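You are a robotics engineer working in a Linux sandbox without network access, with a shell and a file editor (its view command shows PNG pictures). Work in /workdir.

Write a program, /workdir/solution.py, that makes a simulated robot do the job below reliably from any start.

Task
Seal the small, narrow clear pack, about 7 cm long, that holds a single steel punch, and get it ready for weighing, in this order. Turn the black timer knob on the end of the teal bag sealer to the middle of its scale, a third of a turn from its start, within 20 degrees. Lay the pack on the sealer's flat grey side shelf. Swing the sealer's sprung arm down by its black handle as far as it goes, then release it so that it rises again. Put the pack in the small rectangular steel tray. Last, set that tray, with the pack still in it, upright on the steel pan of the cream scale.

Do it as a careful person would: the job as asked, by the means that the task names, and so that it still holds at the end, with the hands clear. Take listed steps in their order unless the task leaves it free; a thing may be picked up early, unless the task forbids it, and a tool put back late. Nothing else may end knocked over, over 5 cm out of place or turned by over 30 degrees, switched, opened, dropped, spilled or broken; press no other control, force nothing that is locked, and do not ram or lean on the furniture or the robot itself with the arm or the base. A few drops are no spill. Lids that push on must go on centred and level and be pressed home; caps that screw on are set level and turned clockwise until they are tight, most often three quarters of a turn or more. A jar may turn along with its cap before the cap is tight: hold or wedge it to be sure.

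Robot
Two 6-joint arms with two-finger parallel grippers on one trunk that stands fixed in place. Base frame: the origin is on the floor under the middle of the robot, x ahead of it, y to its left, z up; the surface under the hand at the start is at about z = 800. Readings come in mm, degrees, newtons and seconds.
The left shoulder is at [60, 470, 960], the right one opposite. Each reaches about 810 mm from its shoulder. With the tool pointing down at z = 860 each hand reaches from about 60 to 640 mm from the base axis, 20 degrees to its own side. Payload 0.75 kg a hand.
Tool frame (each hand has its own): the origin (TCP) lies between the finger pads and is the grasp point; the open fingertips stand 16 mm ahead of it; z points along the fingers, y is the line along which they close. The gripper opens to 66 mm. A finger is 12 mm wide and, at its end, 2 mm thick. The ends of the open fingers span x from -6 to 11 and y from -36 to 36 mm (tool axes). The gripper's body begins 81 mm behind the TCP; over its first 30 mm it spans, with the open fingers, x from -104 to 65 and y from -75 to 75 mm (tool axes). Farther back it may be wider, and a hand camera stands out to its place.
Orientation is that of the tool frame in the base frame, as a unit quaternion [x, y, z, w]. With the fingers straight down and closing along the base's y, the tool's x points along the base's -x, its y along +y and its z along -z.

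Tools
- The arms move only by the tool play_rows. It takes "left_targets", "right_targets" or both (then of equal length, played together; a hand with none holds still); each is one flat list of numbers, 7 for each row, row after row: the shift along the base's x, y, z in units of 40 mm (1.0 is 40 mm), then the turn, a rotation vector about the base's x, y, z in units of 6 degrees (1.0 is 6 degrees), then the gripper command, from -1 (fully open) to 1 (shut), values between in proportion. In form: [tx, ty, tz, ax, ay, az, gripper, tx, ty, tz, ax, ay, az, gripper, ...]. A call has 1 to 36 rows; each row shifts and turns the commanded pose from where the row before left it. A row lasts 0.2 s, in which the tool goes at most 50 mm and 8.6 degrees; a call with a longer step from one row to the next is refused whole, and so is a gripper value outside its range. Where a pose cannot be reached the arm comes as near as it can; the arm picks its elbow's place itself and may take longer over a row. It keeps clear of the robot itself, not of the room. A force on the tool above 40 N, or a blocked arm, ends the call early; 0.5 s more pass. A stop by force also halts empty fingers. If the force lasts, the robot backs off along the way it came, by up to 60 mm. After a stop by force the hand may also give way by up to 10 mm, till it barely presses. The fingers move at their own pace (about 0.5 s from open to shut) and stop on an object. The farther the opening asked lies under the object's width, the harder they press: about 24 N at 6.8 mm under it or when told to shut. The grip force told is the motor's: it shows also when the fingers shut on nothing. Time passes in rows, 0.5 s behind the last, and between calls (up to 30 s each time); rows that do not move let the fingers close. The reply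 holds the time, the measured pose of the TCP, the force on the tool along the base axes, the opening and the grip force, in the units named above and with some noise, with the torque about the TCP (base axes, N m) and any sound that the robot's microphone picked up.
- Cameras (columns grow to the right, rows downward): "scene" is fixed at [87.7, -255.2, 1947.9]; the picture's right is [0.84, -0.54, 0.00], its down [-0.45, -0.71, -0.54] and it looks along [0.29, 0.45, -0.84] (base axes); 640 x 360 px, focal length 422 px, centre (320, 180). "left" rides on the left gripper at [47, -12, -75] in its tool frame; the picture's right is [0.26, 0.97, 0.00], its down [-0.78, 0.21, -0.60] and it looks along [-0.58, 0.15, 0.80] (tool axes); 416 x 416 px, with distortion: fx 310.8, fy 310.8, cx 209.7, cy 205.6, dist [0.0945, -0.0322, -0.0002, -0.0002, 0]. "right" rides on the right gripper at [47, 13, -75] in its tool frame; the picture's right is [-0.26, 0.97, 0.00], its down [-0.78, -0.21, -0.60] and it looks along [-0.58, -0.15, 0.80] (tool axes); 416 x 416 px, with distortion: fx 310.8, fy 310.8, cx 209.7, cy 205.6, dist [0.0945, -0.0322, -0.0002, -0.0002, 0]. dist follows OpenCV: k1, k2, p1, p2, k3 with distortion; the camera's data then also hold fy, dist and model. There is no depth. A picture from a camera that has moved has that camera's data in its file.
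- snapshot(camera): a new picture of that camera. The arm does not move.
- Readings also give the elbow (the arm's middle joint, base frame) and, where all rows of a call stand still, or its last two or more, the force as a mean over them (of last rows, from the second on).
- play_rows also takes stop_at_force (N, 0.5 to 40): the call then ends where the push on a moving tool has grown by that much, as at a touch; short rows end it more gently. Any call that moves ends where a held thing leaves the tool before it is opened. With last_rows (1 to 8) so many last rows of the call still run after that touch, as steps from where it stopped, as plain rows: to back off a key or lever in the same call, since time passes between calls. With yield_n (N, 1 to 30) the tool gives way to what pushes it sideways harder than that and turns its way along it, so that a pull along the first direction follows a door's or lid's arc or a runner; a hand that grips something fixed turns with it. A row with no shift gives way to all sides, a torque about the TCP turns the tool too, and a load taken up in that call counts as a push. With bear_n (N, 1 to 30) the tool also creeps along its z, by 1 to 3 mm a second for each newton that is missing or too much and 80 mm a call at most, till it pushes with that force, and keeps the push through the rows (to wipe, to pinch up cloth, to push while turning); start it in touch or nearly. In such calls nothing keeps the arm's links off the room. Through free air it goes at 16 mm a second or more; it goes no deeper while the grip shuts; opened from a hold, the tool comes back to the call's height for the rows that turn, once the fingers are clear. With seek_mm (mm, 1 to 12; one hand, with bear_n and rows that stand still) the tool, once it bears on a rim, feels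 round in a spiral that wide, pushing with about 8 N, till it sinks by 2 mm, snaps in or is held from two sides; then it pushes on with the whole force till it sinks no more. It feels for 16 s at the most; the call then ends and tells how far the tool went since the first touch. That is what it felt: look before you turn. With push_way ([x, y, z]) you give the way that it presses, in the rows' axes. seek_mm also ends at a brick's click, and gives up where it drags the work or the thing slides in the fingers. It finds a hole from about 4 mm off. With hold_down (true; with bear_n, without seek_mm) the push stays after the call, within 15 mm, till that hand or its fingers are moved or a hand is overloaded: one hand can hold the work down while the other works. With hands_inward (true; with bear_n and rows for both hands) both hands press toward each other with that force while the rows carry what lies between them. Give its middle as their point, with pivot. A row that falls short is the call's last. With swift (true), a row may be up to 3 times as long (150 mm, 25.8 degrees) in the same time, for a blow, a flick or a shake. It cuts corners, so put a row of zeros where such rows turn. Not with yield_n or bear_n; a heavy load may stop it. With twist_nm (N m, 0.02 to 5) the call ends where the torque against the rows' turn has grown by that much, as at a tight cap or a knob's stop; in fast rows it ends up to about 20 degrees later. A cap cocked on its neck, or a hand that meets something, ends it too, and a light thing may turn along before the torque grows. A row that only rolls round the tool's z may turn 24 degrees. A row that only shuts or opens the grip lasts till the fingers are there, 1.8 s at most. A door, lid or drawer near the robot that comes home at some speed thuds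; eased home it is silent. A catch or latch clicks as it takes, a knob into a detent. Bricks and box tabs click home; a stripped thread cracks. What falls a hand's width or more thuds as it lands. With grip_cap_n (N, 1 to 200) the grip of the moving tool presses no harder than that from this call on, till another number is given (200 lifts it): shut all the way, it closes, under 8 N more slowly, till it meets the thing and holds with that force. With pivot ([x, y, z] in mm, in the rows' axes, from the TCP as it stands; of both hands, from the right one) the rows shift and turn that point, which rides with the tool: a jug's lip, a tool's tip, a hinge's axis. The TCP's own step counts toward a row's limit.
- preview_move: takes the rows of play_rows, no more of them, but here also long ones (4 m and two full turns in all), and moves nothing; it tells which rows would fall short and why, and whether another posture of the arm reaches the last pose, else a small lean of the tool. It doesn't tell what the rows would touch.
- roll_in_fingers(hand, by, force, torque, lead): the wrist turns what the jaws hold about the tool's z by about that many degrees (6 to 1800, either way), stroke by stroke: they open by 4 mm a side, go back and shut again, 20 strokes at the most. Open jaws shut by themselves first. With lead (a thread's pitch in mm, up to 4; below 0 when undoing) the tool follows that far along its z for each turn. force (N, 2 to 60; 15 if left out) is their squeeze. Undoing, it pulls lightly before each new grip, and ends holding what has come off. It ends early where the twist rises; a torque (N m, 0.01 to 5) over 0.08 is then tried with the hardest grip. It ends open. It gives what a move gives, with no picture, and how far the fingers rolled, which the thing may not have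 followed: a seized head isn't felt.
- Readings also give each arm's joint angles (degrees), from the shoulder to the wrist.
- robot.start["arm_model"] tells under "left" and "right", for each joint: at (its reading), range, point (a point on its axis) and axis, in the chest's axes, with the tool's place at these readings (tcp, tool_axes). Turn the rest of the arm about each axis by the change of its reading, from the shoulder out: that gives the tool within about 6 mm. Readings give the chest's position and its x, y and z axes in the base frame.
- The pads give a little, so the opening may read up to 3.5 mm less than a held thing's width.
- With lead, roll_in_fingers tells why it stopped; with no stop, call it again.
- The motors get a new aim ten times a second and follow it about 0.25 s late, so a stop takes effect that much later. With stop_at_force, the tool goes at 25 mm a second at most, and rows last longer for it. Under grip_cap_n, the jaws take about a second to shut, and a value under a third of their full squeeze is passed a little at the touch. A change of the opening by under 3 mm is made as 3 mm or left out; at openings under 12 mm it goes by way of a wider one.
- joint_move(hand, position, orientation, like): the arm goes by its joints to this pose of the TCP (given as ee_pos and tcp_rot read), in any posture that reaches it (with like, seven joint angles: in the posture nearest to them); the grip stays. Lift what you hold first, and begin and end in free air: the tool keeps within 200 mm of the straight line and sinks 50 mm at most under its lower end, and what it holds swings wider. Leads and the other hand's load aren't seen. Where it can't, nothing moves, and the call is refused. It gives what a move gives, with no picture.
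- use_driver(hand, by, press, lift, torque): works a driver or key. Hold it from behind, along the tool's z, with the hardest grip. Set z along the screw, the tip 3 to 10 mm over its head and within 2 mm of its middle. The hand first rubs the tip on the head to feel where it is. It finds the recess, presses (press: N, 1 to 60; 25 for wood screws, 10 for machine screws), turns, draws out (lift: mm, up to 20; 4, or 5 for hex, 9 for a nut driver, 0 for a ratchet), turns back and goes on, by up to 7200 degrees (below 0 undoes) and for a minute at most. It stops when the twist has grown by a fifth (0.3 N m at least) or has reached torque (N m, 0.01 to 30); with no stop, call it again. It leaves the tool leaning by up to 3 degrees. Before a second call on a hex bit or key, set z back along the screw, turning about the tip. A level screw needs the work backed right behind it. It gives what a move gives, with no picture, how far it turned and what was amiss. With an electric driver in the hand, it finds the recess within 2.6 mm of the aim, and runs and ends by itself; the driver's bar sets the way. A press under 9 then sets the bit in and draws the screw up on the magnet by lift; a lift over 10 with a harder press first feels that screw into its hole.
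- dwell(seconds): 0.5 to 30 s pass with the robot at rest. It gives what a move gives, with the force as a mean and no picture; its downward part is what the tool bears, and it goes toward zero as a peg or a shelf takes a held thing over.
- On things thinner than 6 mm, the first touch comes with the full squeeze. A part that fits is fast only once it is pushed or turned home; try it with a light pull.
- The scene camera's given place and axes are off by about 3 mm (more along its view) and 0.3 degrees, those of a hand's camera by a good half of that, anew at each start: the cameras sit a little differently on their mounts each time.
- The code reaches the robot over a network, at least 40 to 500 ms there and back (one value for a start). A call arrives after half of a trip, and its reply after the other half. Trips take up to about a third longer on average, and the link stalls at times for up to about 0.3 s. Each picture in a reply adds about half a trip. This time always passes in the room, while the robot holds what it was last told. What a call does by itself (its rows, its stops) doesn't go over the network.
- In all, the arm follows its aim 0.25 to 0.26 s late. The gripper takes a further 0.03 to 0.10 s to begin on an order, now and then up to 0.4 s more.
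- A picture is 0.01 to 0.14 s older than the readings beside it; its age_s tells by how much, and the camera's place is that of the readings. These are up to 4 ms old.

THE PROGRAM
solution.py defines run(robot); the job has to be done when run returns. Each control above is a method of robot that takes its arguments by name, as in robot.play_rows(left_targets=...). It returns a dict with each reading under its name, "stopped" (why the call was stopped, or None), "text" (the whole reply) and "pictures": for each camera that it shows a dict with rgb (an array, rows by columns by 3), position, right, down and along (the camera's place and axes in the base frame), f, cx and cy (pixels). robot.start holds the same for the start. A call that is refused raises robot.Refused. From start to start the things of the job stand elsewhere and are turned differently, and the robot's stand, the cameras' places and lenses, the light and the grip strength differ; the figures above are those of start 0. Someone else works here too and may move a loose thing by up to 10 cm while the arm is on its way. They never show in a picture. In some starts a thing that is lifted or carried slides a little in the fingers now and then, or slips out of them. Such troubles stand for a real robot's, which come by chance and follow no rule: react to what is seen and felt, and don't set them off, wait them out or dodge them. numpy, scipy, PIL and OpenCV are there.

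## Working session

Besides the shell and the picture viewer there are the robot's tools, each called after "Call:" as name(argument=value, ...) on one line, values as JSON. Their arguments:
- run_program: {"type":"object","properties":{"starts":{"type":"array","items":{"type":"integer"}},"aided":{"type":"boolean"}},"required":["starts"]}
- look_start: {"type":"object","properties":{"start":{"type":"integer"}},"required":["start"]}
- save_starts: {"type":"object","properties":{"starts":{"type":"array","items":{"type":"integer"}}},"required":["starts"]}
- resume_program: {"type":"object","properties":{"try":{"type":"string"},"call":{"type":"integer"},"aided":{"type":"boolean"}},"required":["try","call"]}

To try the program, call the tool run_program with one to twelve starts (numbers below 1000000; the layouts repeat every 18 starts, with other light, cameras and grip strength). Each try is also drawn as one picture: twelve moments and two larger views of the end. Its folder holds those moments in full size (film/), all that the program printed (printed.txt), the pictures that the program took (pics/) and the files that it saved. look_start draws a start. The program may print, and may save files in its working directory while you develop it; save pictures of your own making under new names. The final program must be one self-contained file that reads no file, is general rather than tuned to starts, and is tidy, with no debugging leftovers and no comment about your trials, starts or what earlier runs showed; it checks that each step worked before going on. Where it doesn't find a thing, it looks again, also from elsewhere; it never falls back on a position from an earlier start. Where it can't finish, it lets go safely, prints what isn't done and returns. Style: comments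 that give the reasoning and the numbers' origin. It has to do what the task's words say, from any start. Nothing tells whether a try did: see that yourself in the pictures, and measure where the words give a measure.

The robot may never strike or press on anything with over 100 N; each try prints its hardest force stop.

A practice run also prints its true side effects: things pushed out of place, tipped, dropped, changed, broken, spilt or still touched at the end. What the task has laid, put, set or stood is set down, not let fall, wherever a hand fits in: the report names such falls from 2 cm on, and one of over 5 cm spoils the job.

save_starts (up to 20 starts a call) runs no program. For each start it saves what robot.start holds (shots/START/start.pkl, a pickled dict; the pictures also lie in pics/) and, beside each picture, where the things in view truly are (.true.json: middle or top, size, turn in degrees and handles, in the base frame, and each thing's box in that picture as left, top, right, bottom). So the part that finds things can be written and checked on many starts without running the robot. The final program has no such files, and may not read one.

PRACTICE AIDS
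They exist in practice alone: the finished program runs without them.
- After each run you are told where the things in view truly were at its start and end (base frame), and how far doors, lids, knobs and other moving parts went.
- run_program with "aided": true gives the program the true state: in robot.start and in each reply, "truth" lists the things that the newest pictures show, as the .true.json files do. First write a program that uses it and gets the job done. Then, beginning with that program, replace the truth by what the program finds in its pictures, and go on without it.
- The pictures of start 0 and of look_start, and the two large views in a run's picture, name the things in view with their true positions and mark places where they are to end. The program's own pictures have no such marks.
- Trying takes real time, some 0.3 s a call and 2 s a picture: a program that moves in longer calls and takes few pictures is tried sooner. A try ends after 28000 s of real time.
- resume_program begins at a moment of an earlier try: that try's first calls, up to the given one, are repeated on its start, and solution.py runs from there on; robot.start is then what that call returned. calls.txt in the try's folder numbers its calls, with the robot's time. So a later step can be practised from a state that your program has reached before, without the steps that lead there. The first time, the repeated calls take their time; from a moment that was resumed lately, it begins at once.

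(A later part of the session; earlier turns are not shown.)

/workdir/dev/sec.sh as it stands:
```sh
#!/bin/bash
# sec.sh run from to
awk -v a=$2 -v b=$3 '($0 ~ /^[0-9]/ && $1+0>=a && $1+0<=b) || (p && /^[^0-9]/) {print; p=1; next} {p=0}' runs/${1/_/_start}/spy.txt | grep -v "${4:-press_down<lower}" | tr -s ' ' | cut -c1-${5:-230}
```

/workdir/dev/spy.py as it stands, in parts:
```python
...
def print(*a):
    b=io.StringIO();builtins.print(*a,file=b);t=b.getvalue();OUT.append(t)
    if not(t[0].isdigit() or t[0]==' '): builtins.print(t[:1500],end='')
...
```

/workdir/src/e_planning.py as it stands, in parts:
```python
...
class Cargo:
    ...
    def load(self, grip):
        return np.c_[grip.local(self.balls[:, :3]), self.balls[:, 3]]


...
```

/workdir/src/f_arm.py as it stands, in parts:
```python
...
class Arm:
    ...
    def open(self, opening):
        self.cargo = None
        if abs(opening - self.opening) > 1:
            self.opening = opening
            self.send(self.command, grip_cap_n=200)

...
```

```bash
cd /workdir; sed -n 1,260p src/g_job.py
```

```text
# ------------------------------------------------------------------------------ the job

PARKED = np.array([0.0, -19, 91, 0, 108, 0])  # well above the sealer's handle, and beside the work
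INWARD = {"left": np.array([-1, 0, 0, 0, 0, 0]), "right": np.array([1, 0, 0, 0, 0, 0])}  # swings an arm to the middle
ATTEMPTS = 8
TOO_EARLY = 13.0  # heights read up to 9 mm wrong, and a lowered hand meets the tray's rim 16 mm before its floor


class Job:
    """What is known of the things on the bench, and the steps that are done with them."""

    def __init__(self, robot):
        self.robot = robot
        self.arms = {hand: Arm(robot, hand) for hand in HANDS}
        self.poses = {}  # by name: where each thing was last seen or set down
        self.misses = []  # where the fingers have shut on nothing
        self.sealed = False  # whether the sealer's arm has been swung since the pack was laid on the shelf
        self.filled = False  # whether the last close look at the tray showed the pack in it

    def boxes(self, *without):
        boxes = dict(FURNITURE, **(sealer_parts(self.poses["sealer"]) if "sealer" in self.poses else {}))
        for name, shape in (("scale", scale_box), ("tray", tray_box), ("pack", pack_box)):
            if name in self.poses:
                boxes[name] = shape(self.poses[name])
        return {name: box for name, box in boxes.items() if name not in without}

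    def park(self, *but):
        for arm in self.arms.values():
            if arm not in but and np.abs(arm.joints - PARKED).max() > 6:
                arm.go(PARKED, self.boxes())

    def arm(self, hand):
        """The arm that is to work next, with the other one out of its way."""
        self.park(self.arms[hand])
        return self.arms[hand]

    # ---- looking from afar

    def scene(self):
        view = View(self.robot.snapshot(camera="scene")["pictures"]["scene"])
        for arm in self.arms.values():
            centres, radii, _ = arm_balls(arm.hand, arm.joints[None], arm.width)
            view.hide_balls(centres[:, 0], radii + 10)
        view.hide(FURNITURE["deck"].corners(10))
        return view

    def views(self):
        """Pictures of the bench: the scene camera's, the same with the arms swung out, then the hands' from above."""
        self.park()
        yield self.scene()
        for hand, arm in self.arms.items():
            arm.go(PARKED - 40 * INWARD[hand], self.boxes())
        yield self.scene()
        for swing, hand in itertools.product((45, 10), HANDS):
            arm = self.arm(hand)
            arm.open(WIDE_OPEN)
            arm.go(PARKED + swing * INWARD[hand], self.boxes())
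            yield arm.view()

    def is_borne(self, pose):
        """Whether a thing seen on the bench's level is clear of sealer and scale, and one seen higher on shelf or pan."""
        boxes, spot = self.boxes(), [*pose.origin[:2], BENCH_Z + PAN_Z]
        if pose.origin[2] < BENCH_Z + PAN_Z / 2:
            return min(boxes[name].distance(spot) for name in ("body", "shelf", "scale")) > 8
        on_pan = (np.abs(self.poses["scale"].local(spot)[:2]) < PAN_HALF - 15).all()  # and well away from the keys
        return on_pan or boxes["shelf"].distance(spot) < 5

    def is_doubtful(self, pose):
        """Whether a thing seems to lie where the fingers found none, or beyond the corner of the bench where the sealer stands."""
        x, y, _ = self.poses["sealer"].local(pose.origin)
        return x < -50 or y > 60 or any(pose.distance(miss) < 30 for miss in self.misses)

    def spot(self, cargo, view):
        """Poses that a picture from afar suggests for a loose thing, the likeliest first."""
        sealer, view = self.poses["sealer"], copy.deepcopy(view)
        boxes = self.boxes(*FURNITURE, "pack", cargo.name)

        def find(centre, radius):  # the least ratings are 0.8 of the poorest that the thing itself gets
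            if cargo is PACK:
                return [(rating / 0.55, pose) for rating, pose in find_packs(view, centre, radius)]
            return [(rating / 0.4, pose) for rating, pose in find_trays(view, centre, radius, np.arange(0, 180, 4), 2.5)]

        def likelihood(rating, pose):
            near = cargo.name in self.poses and pose.distance(self.poses[cargo.name]) < 120
            return rating * (0.5 if self.is_doubtful(pose) else 1) * (1.3 if near else 1)

        if "tray" in boxes:
            view.hide(boxes["tray"].corners(5))
        found = find(sealer([189, -91, SHELF_Z]), 90) + find(self.poses["scale"](PAN_Z * Z), 100)
        for box in boxes.values():
            view.hide(box.corners(5))
        found += find(WORK_MIDDLE, WORK_RADIUS)
        return [pose for rating, pose in sorted(found, key=lambda pair: -likelihood(*pair))
                if rating > 1 and self.is_borne(pose)]

    def survey(self):
        """Map the bench. The close looks will confirm the loose things, or search further for them."""
        finders = {"sealer": find_sealer,
                   "scale": lambda view: find_scale(view, self.poses["sealer"]),
                   "tray": lambda view: next(iter(self.spot(TRAY, view)), None)}
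        for view in self.views():
            for name, finder in list(finders.items()):  # each needs those before it
                pose = finder(view)
                if pose is None:
                    break
                self.poses[name] = pose
                del finders[name]
            if not finders:
                for pose in self.spot(PACK, view):
                    self.poses.setdefault("pack", pose)
                return
        raise Trouble(f"the {next(iter(finders))} is not to be seen")

    def guesses(self, cargo):
        """Poses at which to look for a loose thing from close by: the last known one, then those of new pictures.

        While a guess is tried it counts as the thing's pose.
        """
        known, tried = self.poses.get(cargo.name), []

        def candidates():
            yield [known] if known else []
            for view in self.views():
                yield self.spot(cargo, view)
                if cargo is PACK:  # from afar it cannot be told from the tray's glints
                    yield [self.poses["tray"] + TRAY_FLOOR * Z]

        for poses in candidates():
            for pose in [pose for pose in poses if all(pose.distance(other) > 25 for other in tried)][:2]:
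                tried.append(pose)
                self.poses[cargo.name] = pose
                yield pose
                self.poses[cargo.name] = known or pose

    # ---- looking from close by

    def close_views(self, arm, points, distance, like):
        """A picture of points, from about so far beyond the fingertips in a posture near like; then one from elsewhere."""
        turns, pitch = grid((0, -20, 20, -45, 45, -90, 90), (5, 15, 25, 35, 45)).T
        axes = tool_axes(bearing(forward(arm.hand, like)[1].axes[:, 1]) - 90 + turns, pitch)
        arm.open(WIDE_OPEN)
        vantages = arm.vantages(points, Choices(Frame([0, 0, 0], axes), np.abs(turns) / 40), distance, self.boxes(), like)
        for joints in itertools.islice(vantages, 2):
            arm.go(joints, self.boxes())
            yield arm.view()

    def note_tray(self, view):
        """Whether a close picture shows the tray about where it should be. If so, note its pose and what is in it."""
        expected = self.poses["tray"]
        seen = find_tray_close(view, expected, 50, 24)
        if seen is None:
            return False
        self.poses["tray"] = Frame.flat([*seen.pose.origin[:2], expected.origin[2]], seen.pose.yaw)
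        inside = find_pack_in_tray(seen)
        self.filled = inside is not None
        if self.filled:
            self.poses["pack"] = self.poses["tray"] * inside
        return True

    def note_pack(self, view):
        """Whether a close picture shows the pack about where it should be. If so, note its pose."""
        expected, self.filled = self.poses["pack"], False
        if expected.distance(self.poses["tray"]) < 120 and self.note_tray(view) and self.filled:
            return True
        for rating, pose in find_packs_close(view, expected, 50, 90):
            if rating > (PACK_PLAIN if self.is_doubtful(pose) else PACK_SEEN) and self.is_borne(pose):
                self.poses["pack"] = pose
                return True
        return False

    def watch_tray(self, arm, like):
        outline = self.poses["tray"](grid((-70, 0, 70), (-45, 45), (TRAY_RIM,)))
        return any(map(self.note_tray, self.close_views(arm, outline, 80, like)))

    def watch_pack(self, arm, like):
        outline = self.poses["pack"](grid((-45, 0, 45), (-25, 25), (PUNCH_HEIGHT,)))
        return any(map(self.note_pack, self.close_views(arm, outline, 60, like)))

    def hover_over_tray(self, arm, joints, tool):
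        """Take up the posture from which the hand will go down to a pose in the tray, and better the tray's pose from there."""
        grip = self.poses["tray"].inverse() * tool
        arm.go(joints, self.boxes())
        for _ in range(3):
            believed = self.poses["tray"]
            seen = find_tray_close(arm.view(), believed, 35, 8)
            if seen is None or seen.support < 0.85:  # either the fingers hide too much of it or it is gone
                if not (self.watch_tray(arm, joints) and self.poses["tray"].distance(believed) < 12):
                    break
                arm.go(joints, self.boxes())
                return
            # Along the hand's lean only the tray's far end shows, so there the earlier look counts as much.
            shift, along = (seen.pose.origin - believed.origin) * (X + Y), np.cross(arm.pose.axes[:, 1], Z)
            self.poses["tray"] += shift - along * np.clip(shift @ along / 2, -8, 8)
            if self.poses["tray"].distance(believed) < 15:
                return
            arm.reach(self.poses["tray"] * grip + HOVER * Z)
        raise Trouble("the tray has been moved")

    # ---- carrying

    def plan(self, cargo, goals, likes=dict.fromkeys(HANDS)):
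        pose, costs = self.poses[cargo.name], cargo.grips.costs
        if cargo is TRAY and self.filled:  # the wall that leaves the inner finger most room
            room = pack_box(self.poses["pack"]).distance((pose * cargo.grips.poses)([0, 0, 14]))
            costs = costs + 2 * np.clip(1 - room / 20, 0, 2) ** 2
        return plan_taking(cargo, pose, goals, self.boxes("pack", cargo.name), likes, costs)

    def plan_with_stop(self, cargo, goals):
        """A plan for the goals or, where no one grip will do for that, for a stop on the way."""
        boxes = self.boxes("pack", cargo.name)
        return self.plan(cargo, goals) or self.plan(
            cargo, with_onward_costs(cargo, bench_goals(self.poses["sealer"], cargo, boxes), goals, boxes))

    def seek(self, cargo, goals):
        """Find a loose thing, see it from close by with the hand that is to take it, and return that hand's plan."""
        watch = self.watch_pack if cargo is PACK else self.watch_tray
        for _ in self.guesses(cargo):
            for _ in range(3):
                believed, first = self.poses[cargo.name], self.plan_with_stop(cargo, goals)
                if first is None or not watch(self.arm(first.hand), first.joints):
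                    break
                # A look holds for postures near its own only, since the hand's error changes with them.
                plan = self.plan(cargo, first.goals, {first.hand: first.joints})
                if plan and unlike(plan.joints, first.joints) < 50 and self.poses[cargo.name].distance(believed) < 40:
                    return plan
        raise Trouble(f"the {cargo.name} is not to be found where a hand can take it")

    def prepare(self, cargo, goals):
        """As seek, but a thing that needs a stop on its way to the goals is first brought there."""
        for _ in range(3):
            plan = self.seek(cargo, goals)
            if plan.goals is goals:
                return plan
            self.put(self.take(plan), plan.goals)
        raise Trouble(f"no grip brings the {cargo.name} to its place")

    def punch_offset(self, arm):
        """How the lowered fingers must shift to grip the punch by its middle; zero if they need not or cannot tell."""
        view, yaw = arm.view(), bearing(arm.pose.axes[:, 1]) - 90
        level = arm.pose(grid((-6, 6), (-arm.width / 2, arm.width / 2), (16,)))[:, 2].min()
        between = Frame.flat([*arm.pose(8 * Z)[:2], level], yaw + wrap(self.poses["pack"].yaw - yaw, 180))
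        (along, across), rating = find_punch_end(view, between)
        # Gripped off its middle the punch swings down and out; sideways the shutting fingers centre it themselves.
        if rating > 0.33 and (abs(along) > 7 or abs(across) > 14):
            return between.axes @ [along, across, 0]
        return np.zeros(3)

    def take(self, plan):
        """Grip a thing as planned and lift it. Returns the arm."""
        arm, cargo, tool = self.arms[plan.hand], plan.cargo, plan.tool
        level = self.poses[cargo.name].origin[2] + cargo.floor
        if cargo is TRAY:
            self.hover_over_tray(arm, plan.joints, tool)
            tool = self.poses["tray"] * plan.grip
        else:
            arm.go(plan.joints, self.boxes("pack"))
        arm.open(42 if cargo is PACK and self.filled else cargo.opening)  # no more fits between the tray's walls
        arm.reach(tool + HOVER * Z, 3)
```

```bash
cd /workdir; sed -n 261,500p src/g_job.py; cat dev/spy.py
```

```text
        early = arm.lower(tool, level)
        for _ in range(2 * (cargo is PACK)):
            offset = self.punch_offset(arm)
            if not offset.any():
                break
            tool = Frame([*(arm.pose.origin + offset)[:2], tool.origin[2]], tool.axes)
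            self.poses["pack"] += offset
            arm.play(arm.pose + 22 * Z, mm=8)
            arm.reach(tool + (28 + early) * Z, 3)
            early = arm.lower(tool, level)
        if early > TOO_EARLY:
            raise Trouble(f"a finger came down on something beside the {cargo.name}")
        arm.shut(cargo.force)
        caught = arm.width > 22  # as a finger is that sticks on the bench or has come down just beyond the shelf's rim
        if caught:
            arm.play(arm.pose + 6 * Z)
            arm.shut(cargo.force)
        if caught or abs(tool.axes[2, 1]) > 0.25:  # jaws that lie aslant only get right down once they are nearly shut
            arm.open(cargo.release)
            arm.lower(tool, level)
            arm.shut(cargo.force)
        if not arm.holds(cargo):
            self.misses.append(self.poses[cargo.name])
            raise Trouble(f"the fingers missed the {cargo.name}")
        arm.cargo, arm.grip = cargo, plan.grip
        self.filled &= cargo is TRAY
        arm.reach(tool + (HOVER + early) * Z, 6, mm=10)
        return arm

    def put(self, arm, goals):
        """Carry what an arm holds to the best of the goals, set it down and lift the hand off."""
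        cargo = arm.cargo
        placing = plan_placing(arm.hand, arm.joints, cargo, arm.grip, goals, self.boxes("pack", cargo.name))
        if placing is None:
            raise Trouble(f"there is no way to carry the {cargo.name}")
        goal, _, corners = placing
        for corner in corners:
            arm.reach(corner, 8)
        arm.reach(corners[-1], 3)
        early = arm.lower(goal * arm.grip, goal.origin[2] + cargo.floor)
        if cargo is PACK and early > TOO_EARLY and tray_box(self.poses["tray"]).distance(goal.origin) < 0:
            arm.reach(corners[-1] + early * Z, 8, mm=10)
            raise Trouble("the pack came down on the tray's rim")
        if self.filled:
            self.poses["pack"] = goal * self.poses["tray"].inverse() * self.poses["pack"]
        self.poses[cargo.name] = goal
        arm.open(cargo.release)
        arm.reach(arm.pose + (HOVER + 10) * Z, 8, mm=10)

    # ---- the steps

    @staticmethod
    def read_dial(arm, sealer):
        """The sealer's pose as this hand reads it, and the pointer's angle from straight up."""
        for _ in range(3):
            seen, pointer = find_dial(arm.view(), sealer)
            if seen.support > WELL_FITTED and pointer is not None:
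                return seen.pose, pointer
            arm.reach(arm.pose * Frame(-20 * Z), 5)
        raise Trouble("the timer's dial is not to be seen")

    def set_timer(self):
        hand, side, pitch, middle = plan_knob(self.poses["sealer"], self.boxes())
        arm = self.arm(hand)

        def tool(sealer, twist, back):
            return knob_tool(sealer, pitch, middle + twist, back)

        arm.open(WIDE_OPEN)
        arm.go(postures(hand, Frame.join([tool(self.poses["sealer"], 0, 70)]))[0][side, 0], self.boxes())
        sealer, pointer = self.read_dial(arm, self.poses["sealer"])
        for _ in range(7):
            if abs(pointer) < 7:  # the middle of the scale is straight up; the pointer is read to about 5 degrees
                arm.reach(tool(sealer, 0, 70), 10)
                self.survey()
                return
            # The hand's error changes by up to 16 mm over a stroke, so it looks at the knob from both ends of it.
            stroke, ends = np.clip(-pointer, -62, 62), []
            for twist in (stroke / 2, -stroke / 2):
                arm.reach(tool(sealer, twist, 32), 3)
                sealer, _ = self.read_dial(arm, sealer)
                ends.append(sealer.origin)
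            arm.open(44)
            for back, within in ((14, 2.5), (0, 1.5)):
                arm.reach(tool(sealer, -stroke / 2, back), within, mm=8)
            arm.shut(20)
            if abs(arm.width - 2 * KNOB_RADIUS) < 6:
                # The fingers have centred the hand on the knob; the turn goes on from there.
                held = sealer + (arm.pose.origin - tool(sealer, -stroke / 2, 0).origin)
                arm.play(*[tool(held + share * (ends[0] - ends[1]), (share - 0.5) * stroke, 0)
                           for share in np.linspace(0.1, 1, 10)], degrees=4)
            arm.open(44)
            arm.reach(arm.pose * Frame(-32 * Z), 8, mm=10)
            arm.open(WIDE_OPEN)
            sealer, pointer = self.read_dial(arm, sealer)
        raise Trouble("the knob does not come to the middle")

    def is_shelved(self):
        """Whether the pack, as last seen, has its middle on the shelf and 10 mm or more from the shelf's rim."""
        x, y, z = self.poses["sealer"].local(self.poses["pack"].origin)
        return 109 < x < 269 and -140 < y < -28 and z > SHELF_Z / 2

    def lay_on_shelf(self):
        self.sealed = False
        goals = with_onward_costs(PACK, shelf_goals(self.poses["sealer"]), tray_goals(self.poses["tray"]), self.boxes("pack"), 6)
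        arm = self.take(self.prepare(PACK, goals))
        self.put(arm, goals)
        if not (self.watch_pack(arm, arm.joints) and self.is_shelved()):
            raise Trouble("the pack does not lie on the shelf")

    def swing_lever(self):
        hand, joints, axes = plan_lever(self.poses["sealer"], self.boxes())
        arm = self.arm(hand)
        arm.open(WIDE_OPEN)
        arm.go(joints, self.boxes())
        sealer = find_handle(arm.view(), self.poses["sealer"])
        arm.shut(10)

        def arc(start, end):
            return [handle_tool(sealer, axes, swing) for swing in np.linspace(start, end, 6)[1:]]

        arm.reach(handle_tool(sealer, axes, -5), 2)
        arm.play(*arc(-5, 8), *arc(8, 19), mm=8)
        bottom = handle_tool(sealer, axes, LEVER_SWING).origin[2]
        pressed = arm.press_down(bottom - 20, 7)  # a clear 7 mm of staying behind tells the stop from the spring
        depth = arm.pose.origin[2] - bottom
        arm.play(*arc(LEVER_SWING, 0), mm=10)  # going up with it keeps it from springing
        arm.reach(handle_tool(sealer, axes, -9), 8)
        if pressed is None or depth > 12:
            raise Trouble("the sealer's arm did not go down to its stop")

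    def seal(self):
        if not self.is_shelved():
            self.lay_on_shelf()
        if not self.sealed:
            self.swing_lever()
            view = next(self.views())
            teal = view.teal()
            risen, *lowered = (sealer_match(view, teal, self.poses["sealer"], swing)[0] for swing in (0, 11, LEVER_SWING))
            if risen < max(lowered):
                raise Trouble("the sealer's arm has not risen")
            self.sealed = True
        self.seek(PACK, tray_goals(self.poses["tray"]))
        if not self.is_shelved():
            raise Trouble("the pack has not stayed on the shelf")

    def seek_room(self, plan):
        """Find the tray and see it from the very posture in which a plan lays the pack in it."""
        def placing():
            return plan_placing(plan.hand, plan.joints, PACK, plan.grip, tray_goals(self.poses["tray"]), self.boxes("pack"))

        for _ in self.guesses(TRAY):
            if (first := placing()) and self.watch_tray(self.arm(plan.hand), first[1]) and (second := placing()):
                goal, joints, _ = second
                self.hover_over_tray(self.arms[plan.hand], joints, goal * plan.grip)
                return
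        raise Trouble("the tray is not to be found where the pack can be brought")

    def fill_tray(self):
        self.survey()
        plan = self.prepare(PACK, tray_goals(self.poses["tray"]))
        if not self.filled:
            self.seek_room(plan)
            self.put(self.take(plan), tray_goals(self.poses["tray"]))
        self.seek(TRAY, pan_goals(self.poses["scale"]))
        if not self.filled:
            raise Trouble("the pack does not lie in the tray")

    def weigh(self):
        if not self.filled:
            self.fill_tray()
        goals = pan_goals(self.poses["scale"])
        plan = self.prepare(TRAY, goals)
        if not self.filled:
            raise Trouble("the pack is no longer in the tray")
        arm = self.take(plan)
        self.put(arm, goals)
        if not (self.watch_tray(arm, arm.joints) and self.filled):
            raise Trouble("the tray is not seen on the pan with the pack in it")
        self.survey()  # one picture shows tray and pan together, free of the hand's error
        outline = self.poses["scale"].local(self.poses["tray"](tray_outline(0, 0)))
        if (np.abs(outline[:, :2]) > PAN_HALF + 5).any():
            raise Trouble("the tray does not stand wholly on the pan")

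    # ---- when a step goes wrong

    def put_aside(self, arm):
        """Set what an arm carries on a free part of the bench."""
        if arm.carries:
            self.put(arm, bench_goals(self.poses["sealer"], arm.cargo, self.boxes("pack", arm.cargo.name)))

    @staticmethod
    def set_down(arm):
        """Set what an arm carries down on whatever is below it."""
        if arm.carries:
            arm.press_down(BENCH_Z - 10, 3.5)

    def back_off(self, arm):
        """Let go and draw the hand back. What it held or lost is first to be looked for right below."""
        if arm.cargo:
            pose, boxes = arm.pose * arm.grip.inverse(), self.boxes()
            level = max(BENCH_Z + z for name, z in (("bench", 0), ("scale", PAN_Z), ("shelf", SHELF_Z))
                        if boxes[name].distance(pose.at_height(BENCH_Z + z).origin) < 1)
            self.poses[arm.cargo.name], arm.cargo = Frame.flat(pose.origin, pose.yaw).at_height(level), None
        if arm.opening < arm.width - 1:  # the fingers are stopped on something
            arm.open(min(arm.width + 18, WIDE_OPEN))
        if clearance(arm.hand, arm.joints[None], arm.width, self.boxes())[0] < 25:
            arm.reach(arm.pose * Frame(-25 * Z) + 30 * Z, 10, mm=10)

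    def works(self, action, *arguments):
        """Do something; if it goes wrong, print why."""
        try:
            action(*arguments)
        except (Trouble, self.robot.Refused) as trouble:
            print(f"{action.__name__}: {trouble}")
            return False
        return True

    def do(self, step):
        """Try a step until it works. After each failure let go safely and map the bench anew."""
        for _ in range(ATTEMPTS):
            if self.works(step):
                return True
            for arm, action in itertools.product(self.arms.values(), (self.put_aside, self.set_down, self.back_off)):
                self.works(action, arm)
            self.works(self.survey)
        return False


def run(robot):
    job = Job(robot)
    steps = {"find the things": job.survey,
             "set the timer": job.set_timer,
             "lay the pack on the shelf": job.lay_on_shelf,
             "swing the sealer's arm down and up": job.seal,
             "put the pack in the tray": job.fill_tray,
             "set the tray on the scale": job.weigh}
    left = list(itertools.dropwhile(lambda words: job.do(steps[words]), steps))
    job.works(job.park)
    print("Not done: " + "; ".join(left) if left else "All done.")

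import pickle,traceback,time,sys
np.set_printoptions(suppress=True,precision=1,linewidth=250)
LOG=[];CALLS=[];JOB=[];OUT=[]
import builtins,io
def print(*a):
    b=io.StringIO();builtins.print(*a,file=b);t=b.getvalue();OUT.append(t)
    if not(t[0].isdigit() or t[0]==' '): builtins.print(t[:1500],end='')
def chain(n=3):
    fr=sys._getframe(2);who=[]
    while fr and len(who)<n:
        if fr.f_code.co_name not in('play','send','<listcomp>','view','scene','w','follow','works','do','close_views','jump','<genexpr>'): who.append(fr.f_code.co_name)
        fr=fr.f_back
    return who
class Spy:
    def __init__(s,r): s.r=r;s.start=r.start;s.Refused=r.Refused;s.last=r.start;s.truth={t['name']:t for t in r.start.get('truth',[])};s.n=0
    def __getattr__(s,name):
        def f(**kw):
            try: r=getattr(s.r,name)(**kw)
            except s.Refused as e: print('refused',name,kw.get('hand'),np.round(kw.get('like',0)),e);raise
            s.n+=1;who=chain()
            for t in r.get('truth') or []:
                o=s.truth.get(t['name']);s.truth[t['name']]=t
                if o and 'centre' in t and np.linalg.norm(np.subtract(t['centre'],o['centre']))>6 and t['name']!='sealer arm': print('   MOVED',t['name'],o['centre'],'->',t['centre'],t.get('yaw'),t.get('tilt'))
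            if name=='snapshot':
                j=JOB[0];info={n:(p.origin.copy(),p.yaw) for n,p in j.poses.items()}
                for a in j.arms.values():
                    if a.cargo: info['grip']=(a.cargo.name,a.grip.origin.copy(),a.grip.axes.copy())
                c=kw['camera'];LOG.append(dict(tag=who[0],cam=c,pic=r['pictures'][c],read={k:v for k,v in s.last.items() if k not in('pictures','truth')},truth=list(s.truth.values()),info=info));print(s.n,'snap',len(LOG)-1,c,'<'.join(who));return r
            h=kw.get('hand') or ('left' if 'left_targets' in kw else 'right')
            d=np.array(r[h+'_ee_pos'])-s.last[h+'_ee_pos'];s.last=r
            c=np.reshape(kw[h+'_targets'],(-1,7))[:,:3].sum(0)*40 if name=='play_rows' else np.array(kw['position'])-r[h+'_ee_pos'] if 'position' in kw else ''
            CALLS.append((s.n,name,h,kw,{k:v for k,v in r.items() if k not in('pictures','truth')},who))
            print(f"{s.n} {r['clock']:.1f} {h[0]} {name[:4]} {'<'.join(who[:2])}",np.array(r[h+'_ee_pos']),'cmd',c,'got',d,'f',np.array(r[h+'_wrist_force']).round(),'w',r[h+'_grip_width'],np.delete(r[h+'_joint angles'],2).round() if name=='joint_move' else '',(r['stopped'] or '')[:200],*[l for l in r['text'].split('\n') if 'hear' in l or 'short' in l or 'reach' in l])
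            return r
        return f
def fs(p): return None if p is None else f'{p.origin.round(1)} {p.yaw:.0f}'
def tr(n):
    t=JOB[0].robot.truth.get({'pack':'wrapped punch','tray':'small parts tray'}[n]);return t and f"true {t['centre']} {t.get('yaw')} tilt {t.get('tilt')}"
def hook(owner,name,say):
    g=globals();f=g[name] if owner is None else getattr(owner,name)
    def w(*a,**k):
        r=f(*a,**k)
        try: print('   >',name,say(r,*a))
        except Exception as e: print('   > hook',name,e)
        return r
    if owner is None: g[name]=w
    else: setattr(owner,name,w)
hook(None,'find_dial',lambda r,*a:f"{fs(r[0].pose)} tilt {r[0].tilt} sup {r[0].support:.2f} ptr {r[1]} true {JOB[0].robot.truth.get('sealing time dial',{}).get('now',0)-120}")
hook(None,'find_sealer',lambda r,*a:fs(r))
hook(None,'find_scale',lambda r,*a:fs(r))
hook(None,'find_handle',lambda r,v,s:s.local(r.origin))
hook(None,'find_tray_close',lambda r,*a:(r and f'{fs(r.pose)} tilt {r.tilt} sup {r.support:.2f}',tr('tray')))
hook(None,'find_packs_close',lambda r,*a:([f'{x:.2f} {fs(p)}' for x,p in r[:2]],tr('pack')))
hook(None,'find_punch_end',lambda r,*a:(r[0],round(r[1],2)))
hook(Job,'spot',lambda r,j,c,v:(c.name,[fs(p) for p in r[:3]],tr(c.name)))
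hook(Job,'seek',lambda r,j,c,g:f"{c.name} {r.hand} cost {r.cost:.1f} lean {lean(r.tool):.0f} grip {lean(r.grip):.0f} roll {np.degrees(np.arcsin(r.tool.axes[2,1])):.0f} {'' if r.goals is g else 'STOPOVER'}")
hook(Arm,'lower',lambda r,*a:f'early {r:.1f}')
hook(Job,'put',lambda r,j,*a:{n:fs(j.poses[n]) for n in('pack','tray')})
_run=run;_init=Job.__init__
def __init(s,r): _init(s,r);JOB.append(s)
Job.__init__=__init
def run(robot):
    try: _run(Spy(robot))
    except Exception: print(traceback.format_exc())
    finally: open('spy.txt','w').write(''.join(OUT));pickle.dump(LOG,open('log.pkl','wb'));pickle.dump(CALLS,open('calls.pkl','wb'))
```

```bash
cd /workdir; dev/sec.sh 016_15 120 160 | cut -c1-330
```

```text
120 snap 14 scene views<seal<<lambda>
121 180.1 l play open<watch_pack [ 303.3 469.3 1155.3] cmd [0. 0. 0.] got [-1.8 0.4 -1.2] f [ 8. -2. 2.] w 65.9 
122 181.8 l join go<watch_pack [ 423.8 342.1 1122.1] cmd [ 2.9 -2. 4.5] got [ 120.5 -127.2 -33.2] f [-14. 6. -9.] w 65.9 [21. 3. 74. -2. 98. 43.] 
123 183.3 l join go<watch_pack [ 457.7 142.5 1047. ] cmd [ 1.9 -2.6 6.9] got [ 33.9 -199.6 -75.1] f [-15. 14. -8.] w 65.9 [41. 25. 58. -5. 87. 87.] 
124 184.4 l join go<watch_pack [462. 136.2 956.5] cmd [1.5 0.9 2.6] got [ 4.3 -6.3 -90.5] f [-5. 4. 1.] w 65.9 [42. 35. 58. -5. 87. 87.] 
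125 snap 15 left watch_pack<seek<seal
 > find_packs_close (['1.31 [481.8 155.9 875. ] 45', '0.64 [499.2 183.1 875. ] 85'], 'true [482.0, 161.0, 892.0] None tilt None')
 > seek pack left cost 2.9 lean 40 grip 40 roll 0 
126 186.3 l join go<park [ 457. 141.5 1045.3] cmd [-3.2 2.4 23.9] got [-5. 5.3 88.8] f [10. -9. 0.] w 65.9 [42. 25. 58. -5. 87. 87.] 
127 187.7 l join go<park [ 425.1 339.7 1122.1] cmd [-6.5 3.5 12.6] got [-31.9 198.2 76.8] f [16. -7. 7.] w 65.9 [21. 3. 74. -2. 97. 43.] 
128 189.2 l join go<park [ 305.4 468.7 1156.2] cmd [-6.3 1.1 4.7] got [-119.7 129. 34.1] f [11. -1. 8.] w 65.9 [ 0. -19. 91. 0. 108. 0.] 
129 snap 16 scene views<survey<fill_tray
 > find_sealer [320.2 258.7 800. ] 0
 > find_scale [609.5 -36.7 800. ] -4
 > spot ('tray', ['[ 351.7 -142.7 800. ] 172', '[ 226.1 -107.9 800. ] 92'], 'true [351.0, -149.0, 810.0] 171.0 tilt 0')
 > spot ('pack', ['[492.6 176. 875. ] 30', '[ 232.3 -269.7 800. ] 7', '[ 571.6 -275.8 800. ] 45'], 'true [482.0, 161.0, 892.0] None tilt None')
130 194.8 l join go<watch_pack [ 425. 341.2 1122.4] cmd [ 2.3 -2.2 4.6] got [ 119.6 -127.5 -33.8] f [-14. 5. -9.] w 65.9 [21. 3. 74. -2. 97. 43.] 
131 196.3 l join go<watch_pack [ 457.5 143.1 1046.6] cmd [ 1.8 -3.3 7.2] got [ 32.5 -198.1 -75.8] f [-15. 14. -8.] w 65.9 [41. 25. 58. -5. 87. 87.] 
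132 197.4 l join go<watch_pack [462.8 136.2 957.1] cmd [0.4 0.9 2. ] got [ 5.3 -6.9 -89.5] f [ 1. -3. 5.] w 65.9 [42. 35. 58. -5. 87. 87.] 
133 snap 17 left watch_pack<seek<prepare
 > find_packs_close (['1.31 [481.5 155.8 875. ] 45', '0.62 [498.7 182. 875. ] 85'], 'true [482.0, 161.0, 892.0] None tilt None')
 > seek pack left cost 2.9 lean 40 grip 40 roll 0 
134 199.9 l join go<watch_tray [215.5 -59.5 951.7] cmd [-0.9 -2.3 7.5] got [-247.3 -195.7 -5.4] f [-8. 26. -6.] w 65.9 [75. 40. 50. -5. 86. 87.] 
135 201.3 l join go<watch_tray [ 278. -110.4 873. ] cmd [ 2.4 -1.6 5. ] got [ 62.5 -50.9 -78.7] f [ 1. -5. 6.] w 65.9 [ 76. 50. 50. -21. 65. 58.] 
136 snap 18 left watch_tray<seek_room<fill_tray
 > find_tray_close ('[ 348. -149.3 800.9] 169 tilt [0.4 0.1 0. ] sup 0.98', 'true [351.0, -149.0, 810.0] 171.0 tilt 0')
 > find_packs_close (['0.00 [ 352.4 -155. 804.5] -16', '0.00 [ 363.8 -114.9 804.5] -11'], 'true [482.0, 161.0, 892.0] None tilt None')
137 204.7 l join go<hover_over_tray [ 334.6 -144.8 861.7] cmd [ 4.2 -4.1 11.3] got [ 56.6 -34.4 -11.3] f [-8. 27. 2.] w 65.9 [ 74. 57. 44. -35. 55. 61.] 
138 snap 19 left hover_over_tray<seek_room<fill_tray
 > find_tray_close ('[ 349.7 -146.6 801.5] 170 tilt [ 2.1 0. -0.8] sup 0.98', 'true [351.0, -149.0, 810.0] 171.0 tilt 0')
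139 209.0 l join go<take [ 337.2 -150.9 915. ] cmd [-0.4 1.1 98. ] got [ 2.6 -6.1 53.3] f [-3. 6. 1.] w 65.9 [ 74. 53. 43. -34. 55. 61.] stopped (left hand): the force on the tool passed its limit at 40 N (the readings are from af
fill_tray: the left arm was stopped (left hand): the force on the tool passed its limit at 40 N (the readings are from after the stop); the commanded pose is now the measured one
140 211.4 l join go<park [ 305.1 469.2 1156. ] cmd [-6. 0.6 4.9] got [-32.1 620.1 241. ] f [12. -1. 8.] w 65.9 [ 0. -19. 91. -0. 108. -0.] 
141 snap 20 scene views<survey<<lambda>
 > find_sealer [320.1 258.5 800. ] 0
 > find_scale [609.5 -36.7 800. ] -4
 > spot ('tray', ['[ 351.7 -142.7 800. ] 172', '[ 226.1 -107.9 800. ] 92'], 'true [351.0, -149.0, 810.0] 171.0 tilt 0')
 > spot ('pack', ['[492.5 176. 875. ] 30', '[ 232.3 -269.7 800. ] 7', '[ 571.6 -275.8 800. ] 45'], 'true [482.0, 161.0, 892.0] None tilt None')
142 snap 21 scene views<survey<fill_tray
 > find_sealer [320.6 258.8 800. ] 0
 > find_scale [609.5 -36.7 800. ] -4
 > spot ('tray', ['[ 351.7 -142.7 800. ] 172', '[ 226.1 -107.9 800. ] 92'], 'true [351.0, -149.0, 810.0] 171.0 tilt 0')
 > spot ('pack', ['[493. 176.2 875. ] 30', '[ 232.3 -269.7 800. ] 7', '[ 571.6 -275.8 800. ] 45'], 'true [482.0, 161.0, 892.0] None tilt None')
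143 221.1 l join go<watch_pack [ 424.5 341.5 1121.3] cmd [ 2.5 -2.6 5.4] got [ 119.4 -127.7 -34.7] f [-14. 5. -8.] w 65.9 [21. 3. 75. -3. 97. 43.] 
144 222.5 l join go<watch_pack [ 456.9 142.8 1047. ] cmd [ 2.1 -3. 6.8] got [ 32.4 -198.7 -74.3] f [-15. 14. -7.] w 65.9 [42. 25. 58. -5. 87. 87.] 
145 223.6 l join go<watch_pack [462.9 136. 957.4] cmd [0. 1. 1.7] got [ 6. -6.8 -89.6] f [-1. 1. 3.] w 65.9 [42. 35. 58. -5. 86. 87.] 
146 snap 22 left watch_pack<seek<prepare
 > find_packs_close (['1.29 [482.5 156. 875. ] 45', '0.62 [498.7 182. 875. ] 85'], 'true [482.0, 161.0, 892.0] None tilt None')
 > seek pack left cost 2.9 lean 40 grip 40 roll 0 
147 226.2 l join go<watch_tray [215.6 -58.6 951.7] cmd [-0.6 -3.5 7.5] got [-247.3 -194.6 -5.7] f [-6. 26. -5.] w 65.9 [75. 40. 50. -5. 86. 87.] 
148 227.5 l join go<watch_tray [ 277.8 -110.3 873.1] cmd [ 2.6 -1.7 4.9] got [ 62.2 -51.7 -78.6] f [-0. -1. 5.] w 65.9 [ 76. 50. 49. -21. 66. 58.] 
149 snap 23 left watch_tray<seek_room<fill_tray
 > find_tray_close ('[ 347.7 -149.5 800.2] 168 tilt [ 0. -0.1 0.5] sup 0.99', 'true [351.0, -149.0, 810.0] 171.0 tilt 0')
 > find_packs_close (['0.02 [ 366.2 -115.3 804.3] -11'], 'true [482.0, 161.0, 892.0] None tilt None')
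150 230.7 l join go<hover_over_tray [ 334.8 -144.7 861.6] cmd [ 3.7 -4.4 11.4] got [ 57. -34.4 -11.5] f [-8. 26. 3.] w 65.9 [ 74. 57. 44. -34. 54. 61.] 
151 snap 24 left hover_over_tray<seek_room<fill_tray
 > find_tray_close ('[ 349. -146.7 801.4] 169 tilt [ 2.1 -0.2 0. ] sup 0.98', 'true [351.0, -149.0, 810.0] 171.0 tilt 0')
152 234.8 l join go<take [ 336.1 -150.9 909.3] cmd [ 0.8 0.9 104. ] got [ 1.3 -6.2 47.7] f [-4. 17. -1.] w 65.9 [ 74. 53. 44. -34. 54. 61.] stopped (left hand): the force on the tool passed its limit at 40 N (the readings are from
fill_tray: the left arm was stopped (left hand): the force on the tool passed its limit at 40 N (the readings are from after the stop); the commanded pose is now the measured one
153 237.2 l join go<park [ 305.5 469.4 1156.3] cmd [-6.4 0.4 4.6] got [-30.6 620.3 247. ] f [11. -0. 8.] w 65.9 [ 0. -19. 91. 0. 108. 0.] 
154 snap 25 scene views<survey<<lambda>
 > find_sealer [320. 258.4 800. ] 0
 > find_scale [609.5 -36.7 800. ] -4
 > spot ('tray', ['[ 351.7 -142.7 800. ] 172', '[ 226.1 -107.9 800. ] 92'], 'true [351.0, -149.0, 810.0] 171.0 tilt 0')
 > spot ('pack', ['[492.6 176.1 875. ] 30', '[ 232.3 -269.7 800. ] 7', '[ 571.6 -275.8 800. ] 45'], 'true [482.0, 161.0, 892.0] None tilt None')
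155 snap 26 scene views<survey<fill_tray
 > find_sealer [320.1 258.5 800. ] 0
 > find_scale [609.5 -36.7 800. ] -4
 > spot ('tray', ['[ 351.7 -142.7 800. ] 172', '[ 226.1 -107.9 800. ] 92'], 'true [351.0, -149.0, 810.0] 171.0 tilt 0')
 > spot ('pack', ['[492.6 175.9 875. ] 30', '[ 232.3 -269.7 800. ] 7', '[ 571.6 -275.8 800. ] 45'], 'true [482.0, 161.0, 892.0] None tilt None')
156 246.5 l join go<watch_pack [ 424.8 342. 1122.1] cmd [ 2.8 -2.5 4.9] got [ 119.3 -127.4 -34.2] f [-13. 6. -8.] w 65.9 [21. 3. 74. -3. 98. 43.] 
157 248.0 l join go<watch_pack [ 458.5 143.3 1046.6] cmd [ 1.5 -3.3 7.3] got [ 33.7 -198.7 -75.5] f [-15. 14. -7.] w 65.9 [41. 25. 58. -5. 87. 87.] 
158 249.1 l join go<watch_pack [463.1 136.8 958. ] cmd [0.8 0.4 1.2] got [ 4.6 -6.5 -88.6] f [ 2. -3. 7.] w 65.9 [41. 35. 58. -5. 87. 87.] 
159 snap 27 left watch_pack<seek<prepare
 > find_packs_close (['1.31 [482.1 156. 875. ] 45', '0.61 [498.9 182.2 875. ] 85'], 'true [482.0, 161.0, 892.0] None tilt None')
 > seek pack left cost 2.9 lean 40 grip 40 roll 0 
160 251.6 l join go<watch_tray [215.1 -59. 951.3] cmd [-0.5 -2.8 7.9] got [-248. -195.8 -6.7] f [-7. 26. -5.] w 65.9 [75. 40. 50. -5. 86. 87.] 
```

```bash
cd /workdir; ls runs/ runs/016* | head -60; cat dev/sec.sh; cat dev/digest.py; cat dev/tplan.py
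```

```text
runs/:
002_start11
003_start0
004_start0
004_start5
006_start2
007_start2
008_start0
008_start1
008_start17
009_start3
009_start5
009_start6
009_start8
010_start11
010_start15
010_start3
010_start7
011_start12
011_start14
011_start3
011_start6
012_start14
012_start19
012_start20
012_start22
012_start27
012_start34
013_start36
013_start39
013_start41
013_start42
013_start43
013_start44
013_start46
013_start47
013_start51
013_start53
014_start1001
014_start10085
014_start11093
014_start12109
014_start2003
014_start3017
014_start4021
014_start5039
014_start6047
014_start7051
014_start8069
014_start9077
015_start0
015_start1
015_start10
015_start10085
015_start11
015_start15
015_start17
015_start2
015_start4021
015_start6
#!/bin/bash
# sec.sh run from to
awk -v a=$2 -v b=$3 '($0 ~ /^[0-9]/ && $1+0>=a && $1+0<=b) || (p && /^[^0-9]/) {print; p=1; next} {p=0}' runs/${1/_/_start}/spy.txt | grep -v "${4:-press_down<lower}" | tr -s ' ' | cut -c1-${5:-230}
import sys,glob,re,os
for pat in sys.argv[1:]:
  for r in sorted(glob.glob(f'runs/{pat}*')):
    f=r+'/spy.txt' if os.path.exists(r+'/spy.txt') else r+'/printed.txt'
    L=open(f).read().split('\n');o=[];last=''
    for i,l in enumerate(L):
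        if l[:1].isdigit(): last=l
        if l and not l[0].isdigit() and l[0]!=' ': o.append('\n  !!'+last.split()[0]+' '+l[:110]+'\n  ' if not l.startswith('All') else 'OK')
        elif '> find_dial' in l: o.append('d'+re.search(r'sup (\S+)',l)[1][1:])
        elif '> find_punch_end' in l: m=re.search(r'\[(.*?),(.*?)\].*\(([\d.-]+)\)',l);o.append(f'pe({float(m[1]):.0f},{float(m[2]):.0f},{m[3]})')
        elif '> lower early' in l: o.append('e%.0f'%float(l.split()[-1]))
        elif '> seek' in l: w=l.split();o.append(f'[{w[2][0]}{w[3][0]} c{w[5]} l{w[7]}/{w[9]}'+(f' r{w[11]}' if w[11] not in('0','-0') else '')+(' STOP' if 'STOP' in l else '')+']')
        elif '> find_tray_close' in l: m=re.search(r'sup ([\d.]+)',l);o.append('T'+(m[1][1:] if m else '-'))
        elif '> find_packs_close' in l: o.append('P'+'/'.join(re.findall(r"'(\d\.\d\d) ",l)))
        elif '> tray_has_moved' in l: o.append('moved='+l.split()[2].strip('(,'))
        elif '> find_handle' in l: o.append('h'+l.split('find_handle')[1].replace(' ',''))
        elif 'MOVED' in l and not re.search(r'w (\d|1\d|2\d|3[01])\.\d',L[min(k for k in range(i,len(L)) if L[k][:1].isdigit() or k==len(L)-1)]): o.append('\n  '+last.split()[0]+l+'\n  ')
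    print(r[5:],' '.join(o))
import sys,time;sys.path.insert(0,'/workdir/dev')
from util import *
V=len(sys.argv)>2
def desc(p,cargo,goals,boxes):
    if p is None: return 'NONE'
    g,_,path=plan_placing(p.hand,p.joints,cargo,p.grip,goals,boxes)
    tr=(p.tool+HOVER*Z).through(path,5,2)*p.grip.inverse();z=tr.origin[:,2]-800
    d=np.r_[0,np.linalg.norm(np.diff(tr.origin[:,:2],axis=0),axis=1)]
    return f"{p.hand[0]} c{p.cost:.1f} l{lean(p.tool):.0f}/{lean(p.grip):.0f} {'short ' if abs(p.grip.origin[0])>50 else ''}low {d[z<60].sum():.0f}/{d.sum():.0f} top {z.max():.0f} minx {(tr.origin[:,0]-k.origin[0]).min():.0f}"
rng=np.random.default_rng(int(sys.argv[1]))
for s in range(18):
    d,t=shot(s);k=Frame(np.array(TT(t,'sealer arm')['pivot'])-HINGE);sc=k+[283,-299,0]
    T=TT(t,'small parts tray');tray=Frame.flat(np.array(T['centre'])-10*Z,T['yaw']);P=packpose(TT(t,'wrapped punch'))+-8*Z;P=Frame.flat(P.origin,P.yaw-8)
    B={**FURNITURE,**sealer_parts(k),'scale':scale_box(sc)}
    if int(sys.argv[1]):
        while 1:
            P2=Frame.flat(P.origin+[*ring(rng.uniform(0,100),rng.uniform(0,360)),0],P.yaw+rng.uniform(-30,30));t2=Frame.flat(tray.origin+[*ring(rng.uniform(0,100),rng.uniform(0,360)),0],tray.yaw+rng.uniform(-30,30))
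            BB=[b for n,b in B.items() if n!='bench']
            if min(b.distance(x.corners()+[0,0,40*i]).min() for b in BB for x in(pack_box(P2),tray_box(t2)) for i in (0,1))>10 and tray_box(t2).distance(P2.origin)>45 and min(P2.origin[0],t2.origin[0])>k.origin[0]-40: break
        P,tray=P2,t2
    t0=time.time()
    b={**B,'tray':tray_box(tray)};g=with_onward_costs(PACK,shelf_goals(k),tray_goals(tray),b,6)
    def go(cargo,P,g,b):
        pt=lambda P,g:plan_taking(cargo,P,g,b,dict.fromkeys(HANDS),cargo.grips.costs)
        p=pt(P,g);o=''
        if p is None:
            st=with_onward_costs(cargo,bench_goals(k,cargo,b),g,b);p=pt(P,st);o='STOP '+desc(p,cargo,st,b)+' -> '
            if p is None: return o,None
            P=plan_placing(p.hand,p.joints,cargo,p.grip,st,b)[0];p=pt(P,g)
        return o+desc(p,cargo,g,b),p and plan_placing(p.hand,p.joints,cargo,p.grip,g,b)[0]
    o,goal=go(PACK,P,g,b)
    if goal is not None: o+=f' | '+go(PACK,goal,tray_goals(tray),b)[0]
    o+=' | '+go(TRAY,tray,pan_goals(sc),B)[0]
    print(s,o,'%.1fs'%(time.time()-t0),(P.origin[:2],round(P.yaw),tray.origin[:2],round(tray.yaw)) if 'NONE' in o else '',flush=True)
```

```bash
cd /workdir; grep -h "stopped (" runs/01[3-6]*/spy.txt runs/01[3-6]*/printed.txt 2>/dev/null | grep -E "^[0-9]" | sort -u | cut -c1-200 | head -30; cat > dev/t.py <<'E'
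import pickle,glob,numpy as np
rows=[]
for f in sorted(glob.glob('runs/01[3-6]*/calls.pkl')):
    for n,name,h,kw,r,who in pickle.load(open(f,'rb')):
        j=np.delete(r[h+'_joint angles'],2)
        rows.append((j[2],np.linalg.norm(r[h+'_wrist_force']),name=='joint_move',f[5:-10],n,who[0]))
e=np.array([r[0] for r in rows]);F=np.array([r[1] for r in rows])
for a,b in ((0,35),(35,40),(40,45),(45,50),(50,55),(55,60),(60,70),(70,200)):
    m=(e>=a)&(e<b)
    if m.any(): print(a,b,m.sum(),np.percentile(F[m],[50,90,99,100]).round())
for r in sorted(rows,key=lambda r:-r[1])[:25]: print(r)
E
python3 dev/t.py
```

```text
113 192.1 l join go<take [ 337.6 -154.5  918.6] cmd [-0.3  1.2 95.1] got [ 2.6 -6.5 57.5] f [-5. 19. -1.] w 65.9 [  74.   53.   42.  146.  -55. -120.] stopped (left hand): the force on the tool passed
139 209.0 l join go<take [ 337.2 -150.9  915. ] cmd [-0.4  1.1 98. ] got [ 2.6 -6.1 53.3] f [-3.  6.  1.] w 65.9 [ 74.  53.  43. -34.  55.  61.] stopped (left hand): the force on the tool passed its l
152 234.8 l join go<take [ 336.1 -150.9  909.3] cmd [  0.8   0.9 104. ] got [ 1.3 -6.2 47.7] f [-4. 17. -1.] w 65.9 [ 74.  53.  44. -34.  54.  61.] stopped (left hand): the force on the tool passed it
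0 35 2 [35. 36. 36. 36.]
35 40 9 [12. 31. 36. 37.]
40 45 170 [11. 31. 35. 36.]
45 50 620 [11. 28. 34. 36.]
50 55 803 [10. 27. 31. 35.]
55 60 544 [10. 25. 29. 31.]
60 70 846 [ 9. 22. 26. 31.]
70 200 4484 [11. 18. 28. 39.]
(np.float64(109.4), np.float64(38.71059286551938), False, '014_start12109', 90, 'press_down')
(np.float64(117.5), np.float64(38.33979655658073), False, '013_start53', 92, 'press_down')
(np.float64(117.6), np.float64(37.63641853311763), False, '015_start17', 105, 'press_down')
(np.float64(118.3), np.float64(37.13367743706513), False, '014_start5039', 111, 'press_down')
(np.float64(37.8), np.float64(36.79836952909734), False, '013_start43', 124, 'lower')
(np.float64(116.7), np.float64(36.562685896963316), False, '014_start6047', 105, 'press_down')
(np.float64(111.7), np.float64(36.521500516818854), False, '016_start9', 110, 'press_down')
(np.float64(48.0), np.float64(36.485339521511925), False, '015_start10085', 182, 'reach')
(np.float64(32.0), np.float64(36.46066373504465), False, '016_start16', 74, 'reach')
(np.float64(46.7), np.float64(36.04011653699249), False, '014_start9077', 133, 'reach')
(np.float64(48.5), np.float64(35.968597414967405), False, '014_start8069', 130, 'reach')
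(np.float64(107.0), np.float64(35.70182068186439), False, '016_start16', 106, 'press_down')
(np.float64(41.5), np.float64(35.66805293256137), False, '013_start42', 148, 'lower')
(np.float64(47.9), np.float64(35.51633427030441), False, '016_start15', 231, 'reach')
(np.float64(43.8), np.float64(35.28668304048993), False, '013_start42', 83, 'reach')
(np.float64(41.1), np.float64(35.26839945333499), False, '014_start12109', 166, 'reach')
(np.float64(42.6), np.float64(35.13829819442029), False, '014_start12109', 165, 'reach')
(np.float64(50.7), np.float64(35.05153348999156), False, '016_start16', 75, 'reach')
(np.float64(41.8), np.float64(34.822693749909696), False, '016_start6', 129, 'lower')
(np.float64(142.4), np.float64(34.38764312947312), False, '014_start4021', 268, 'press_down')
(np.float64(40.4), np.float64(34.29489757966919), False, '013_start43', 123, 'reach')
(np.float64(107.0), np.float64(34.164747913602405), False, '015_start15', 91, 'press_down')
(np.float64(41.5), np.float64(34.103665492143215), False, '015_start4021', 128, 'reach')
(np.float64(47.2), np.float64(34.04834797754511), False, '016_start9', 182, 'reach')
(np.float64(40.3), np.float64(33.96615962984335), False, '015_start4021', 129, 'lower')
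```

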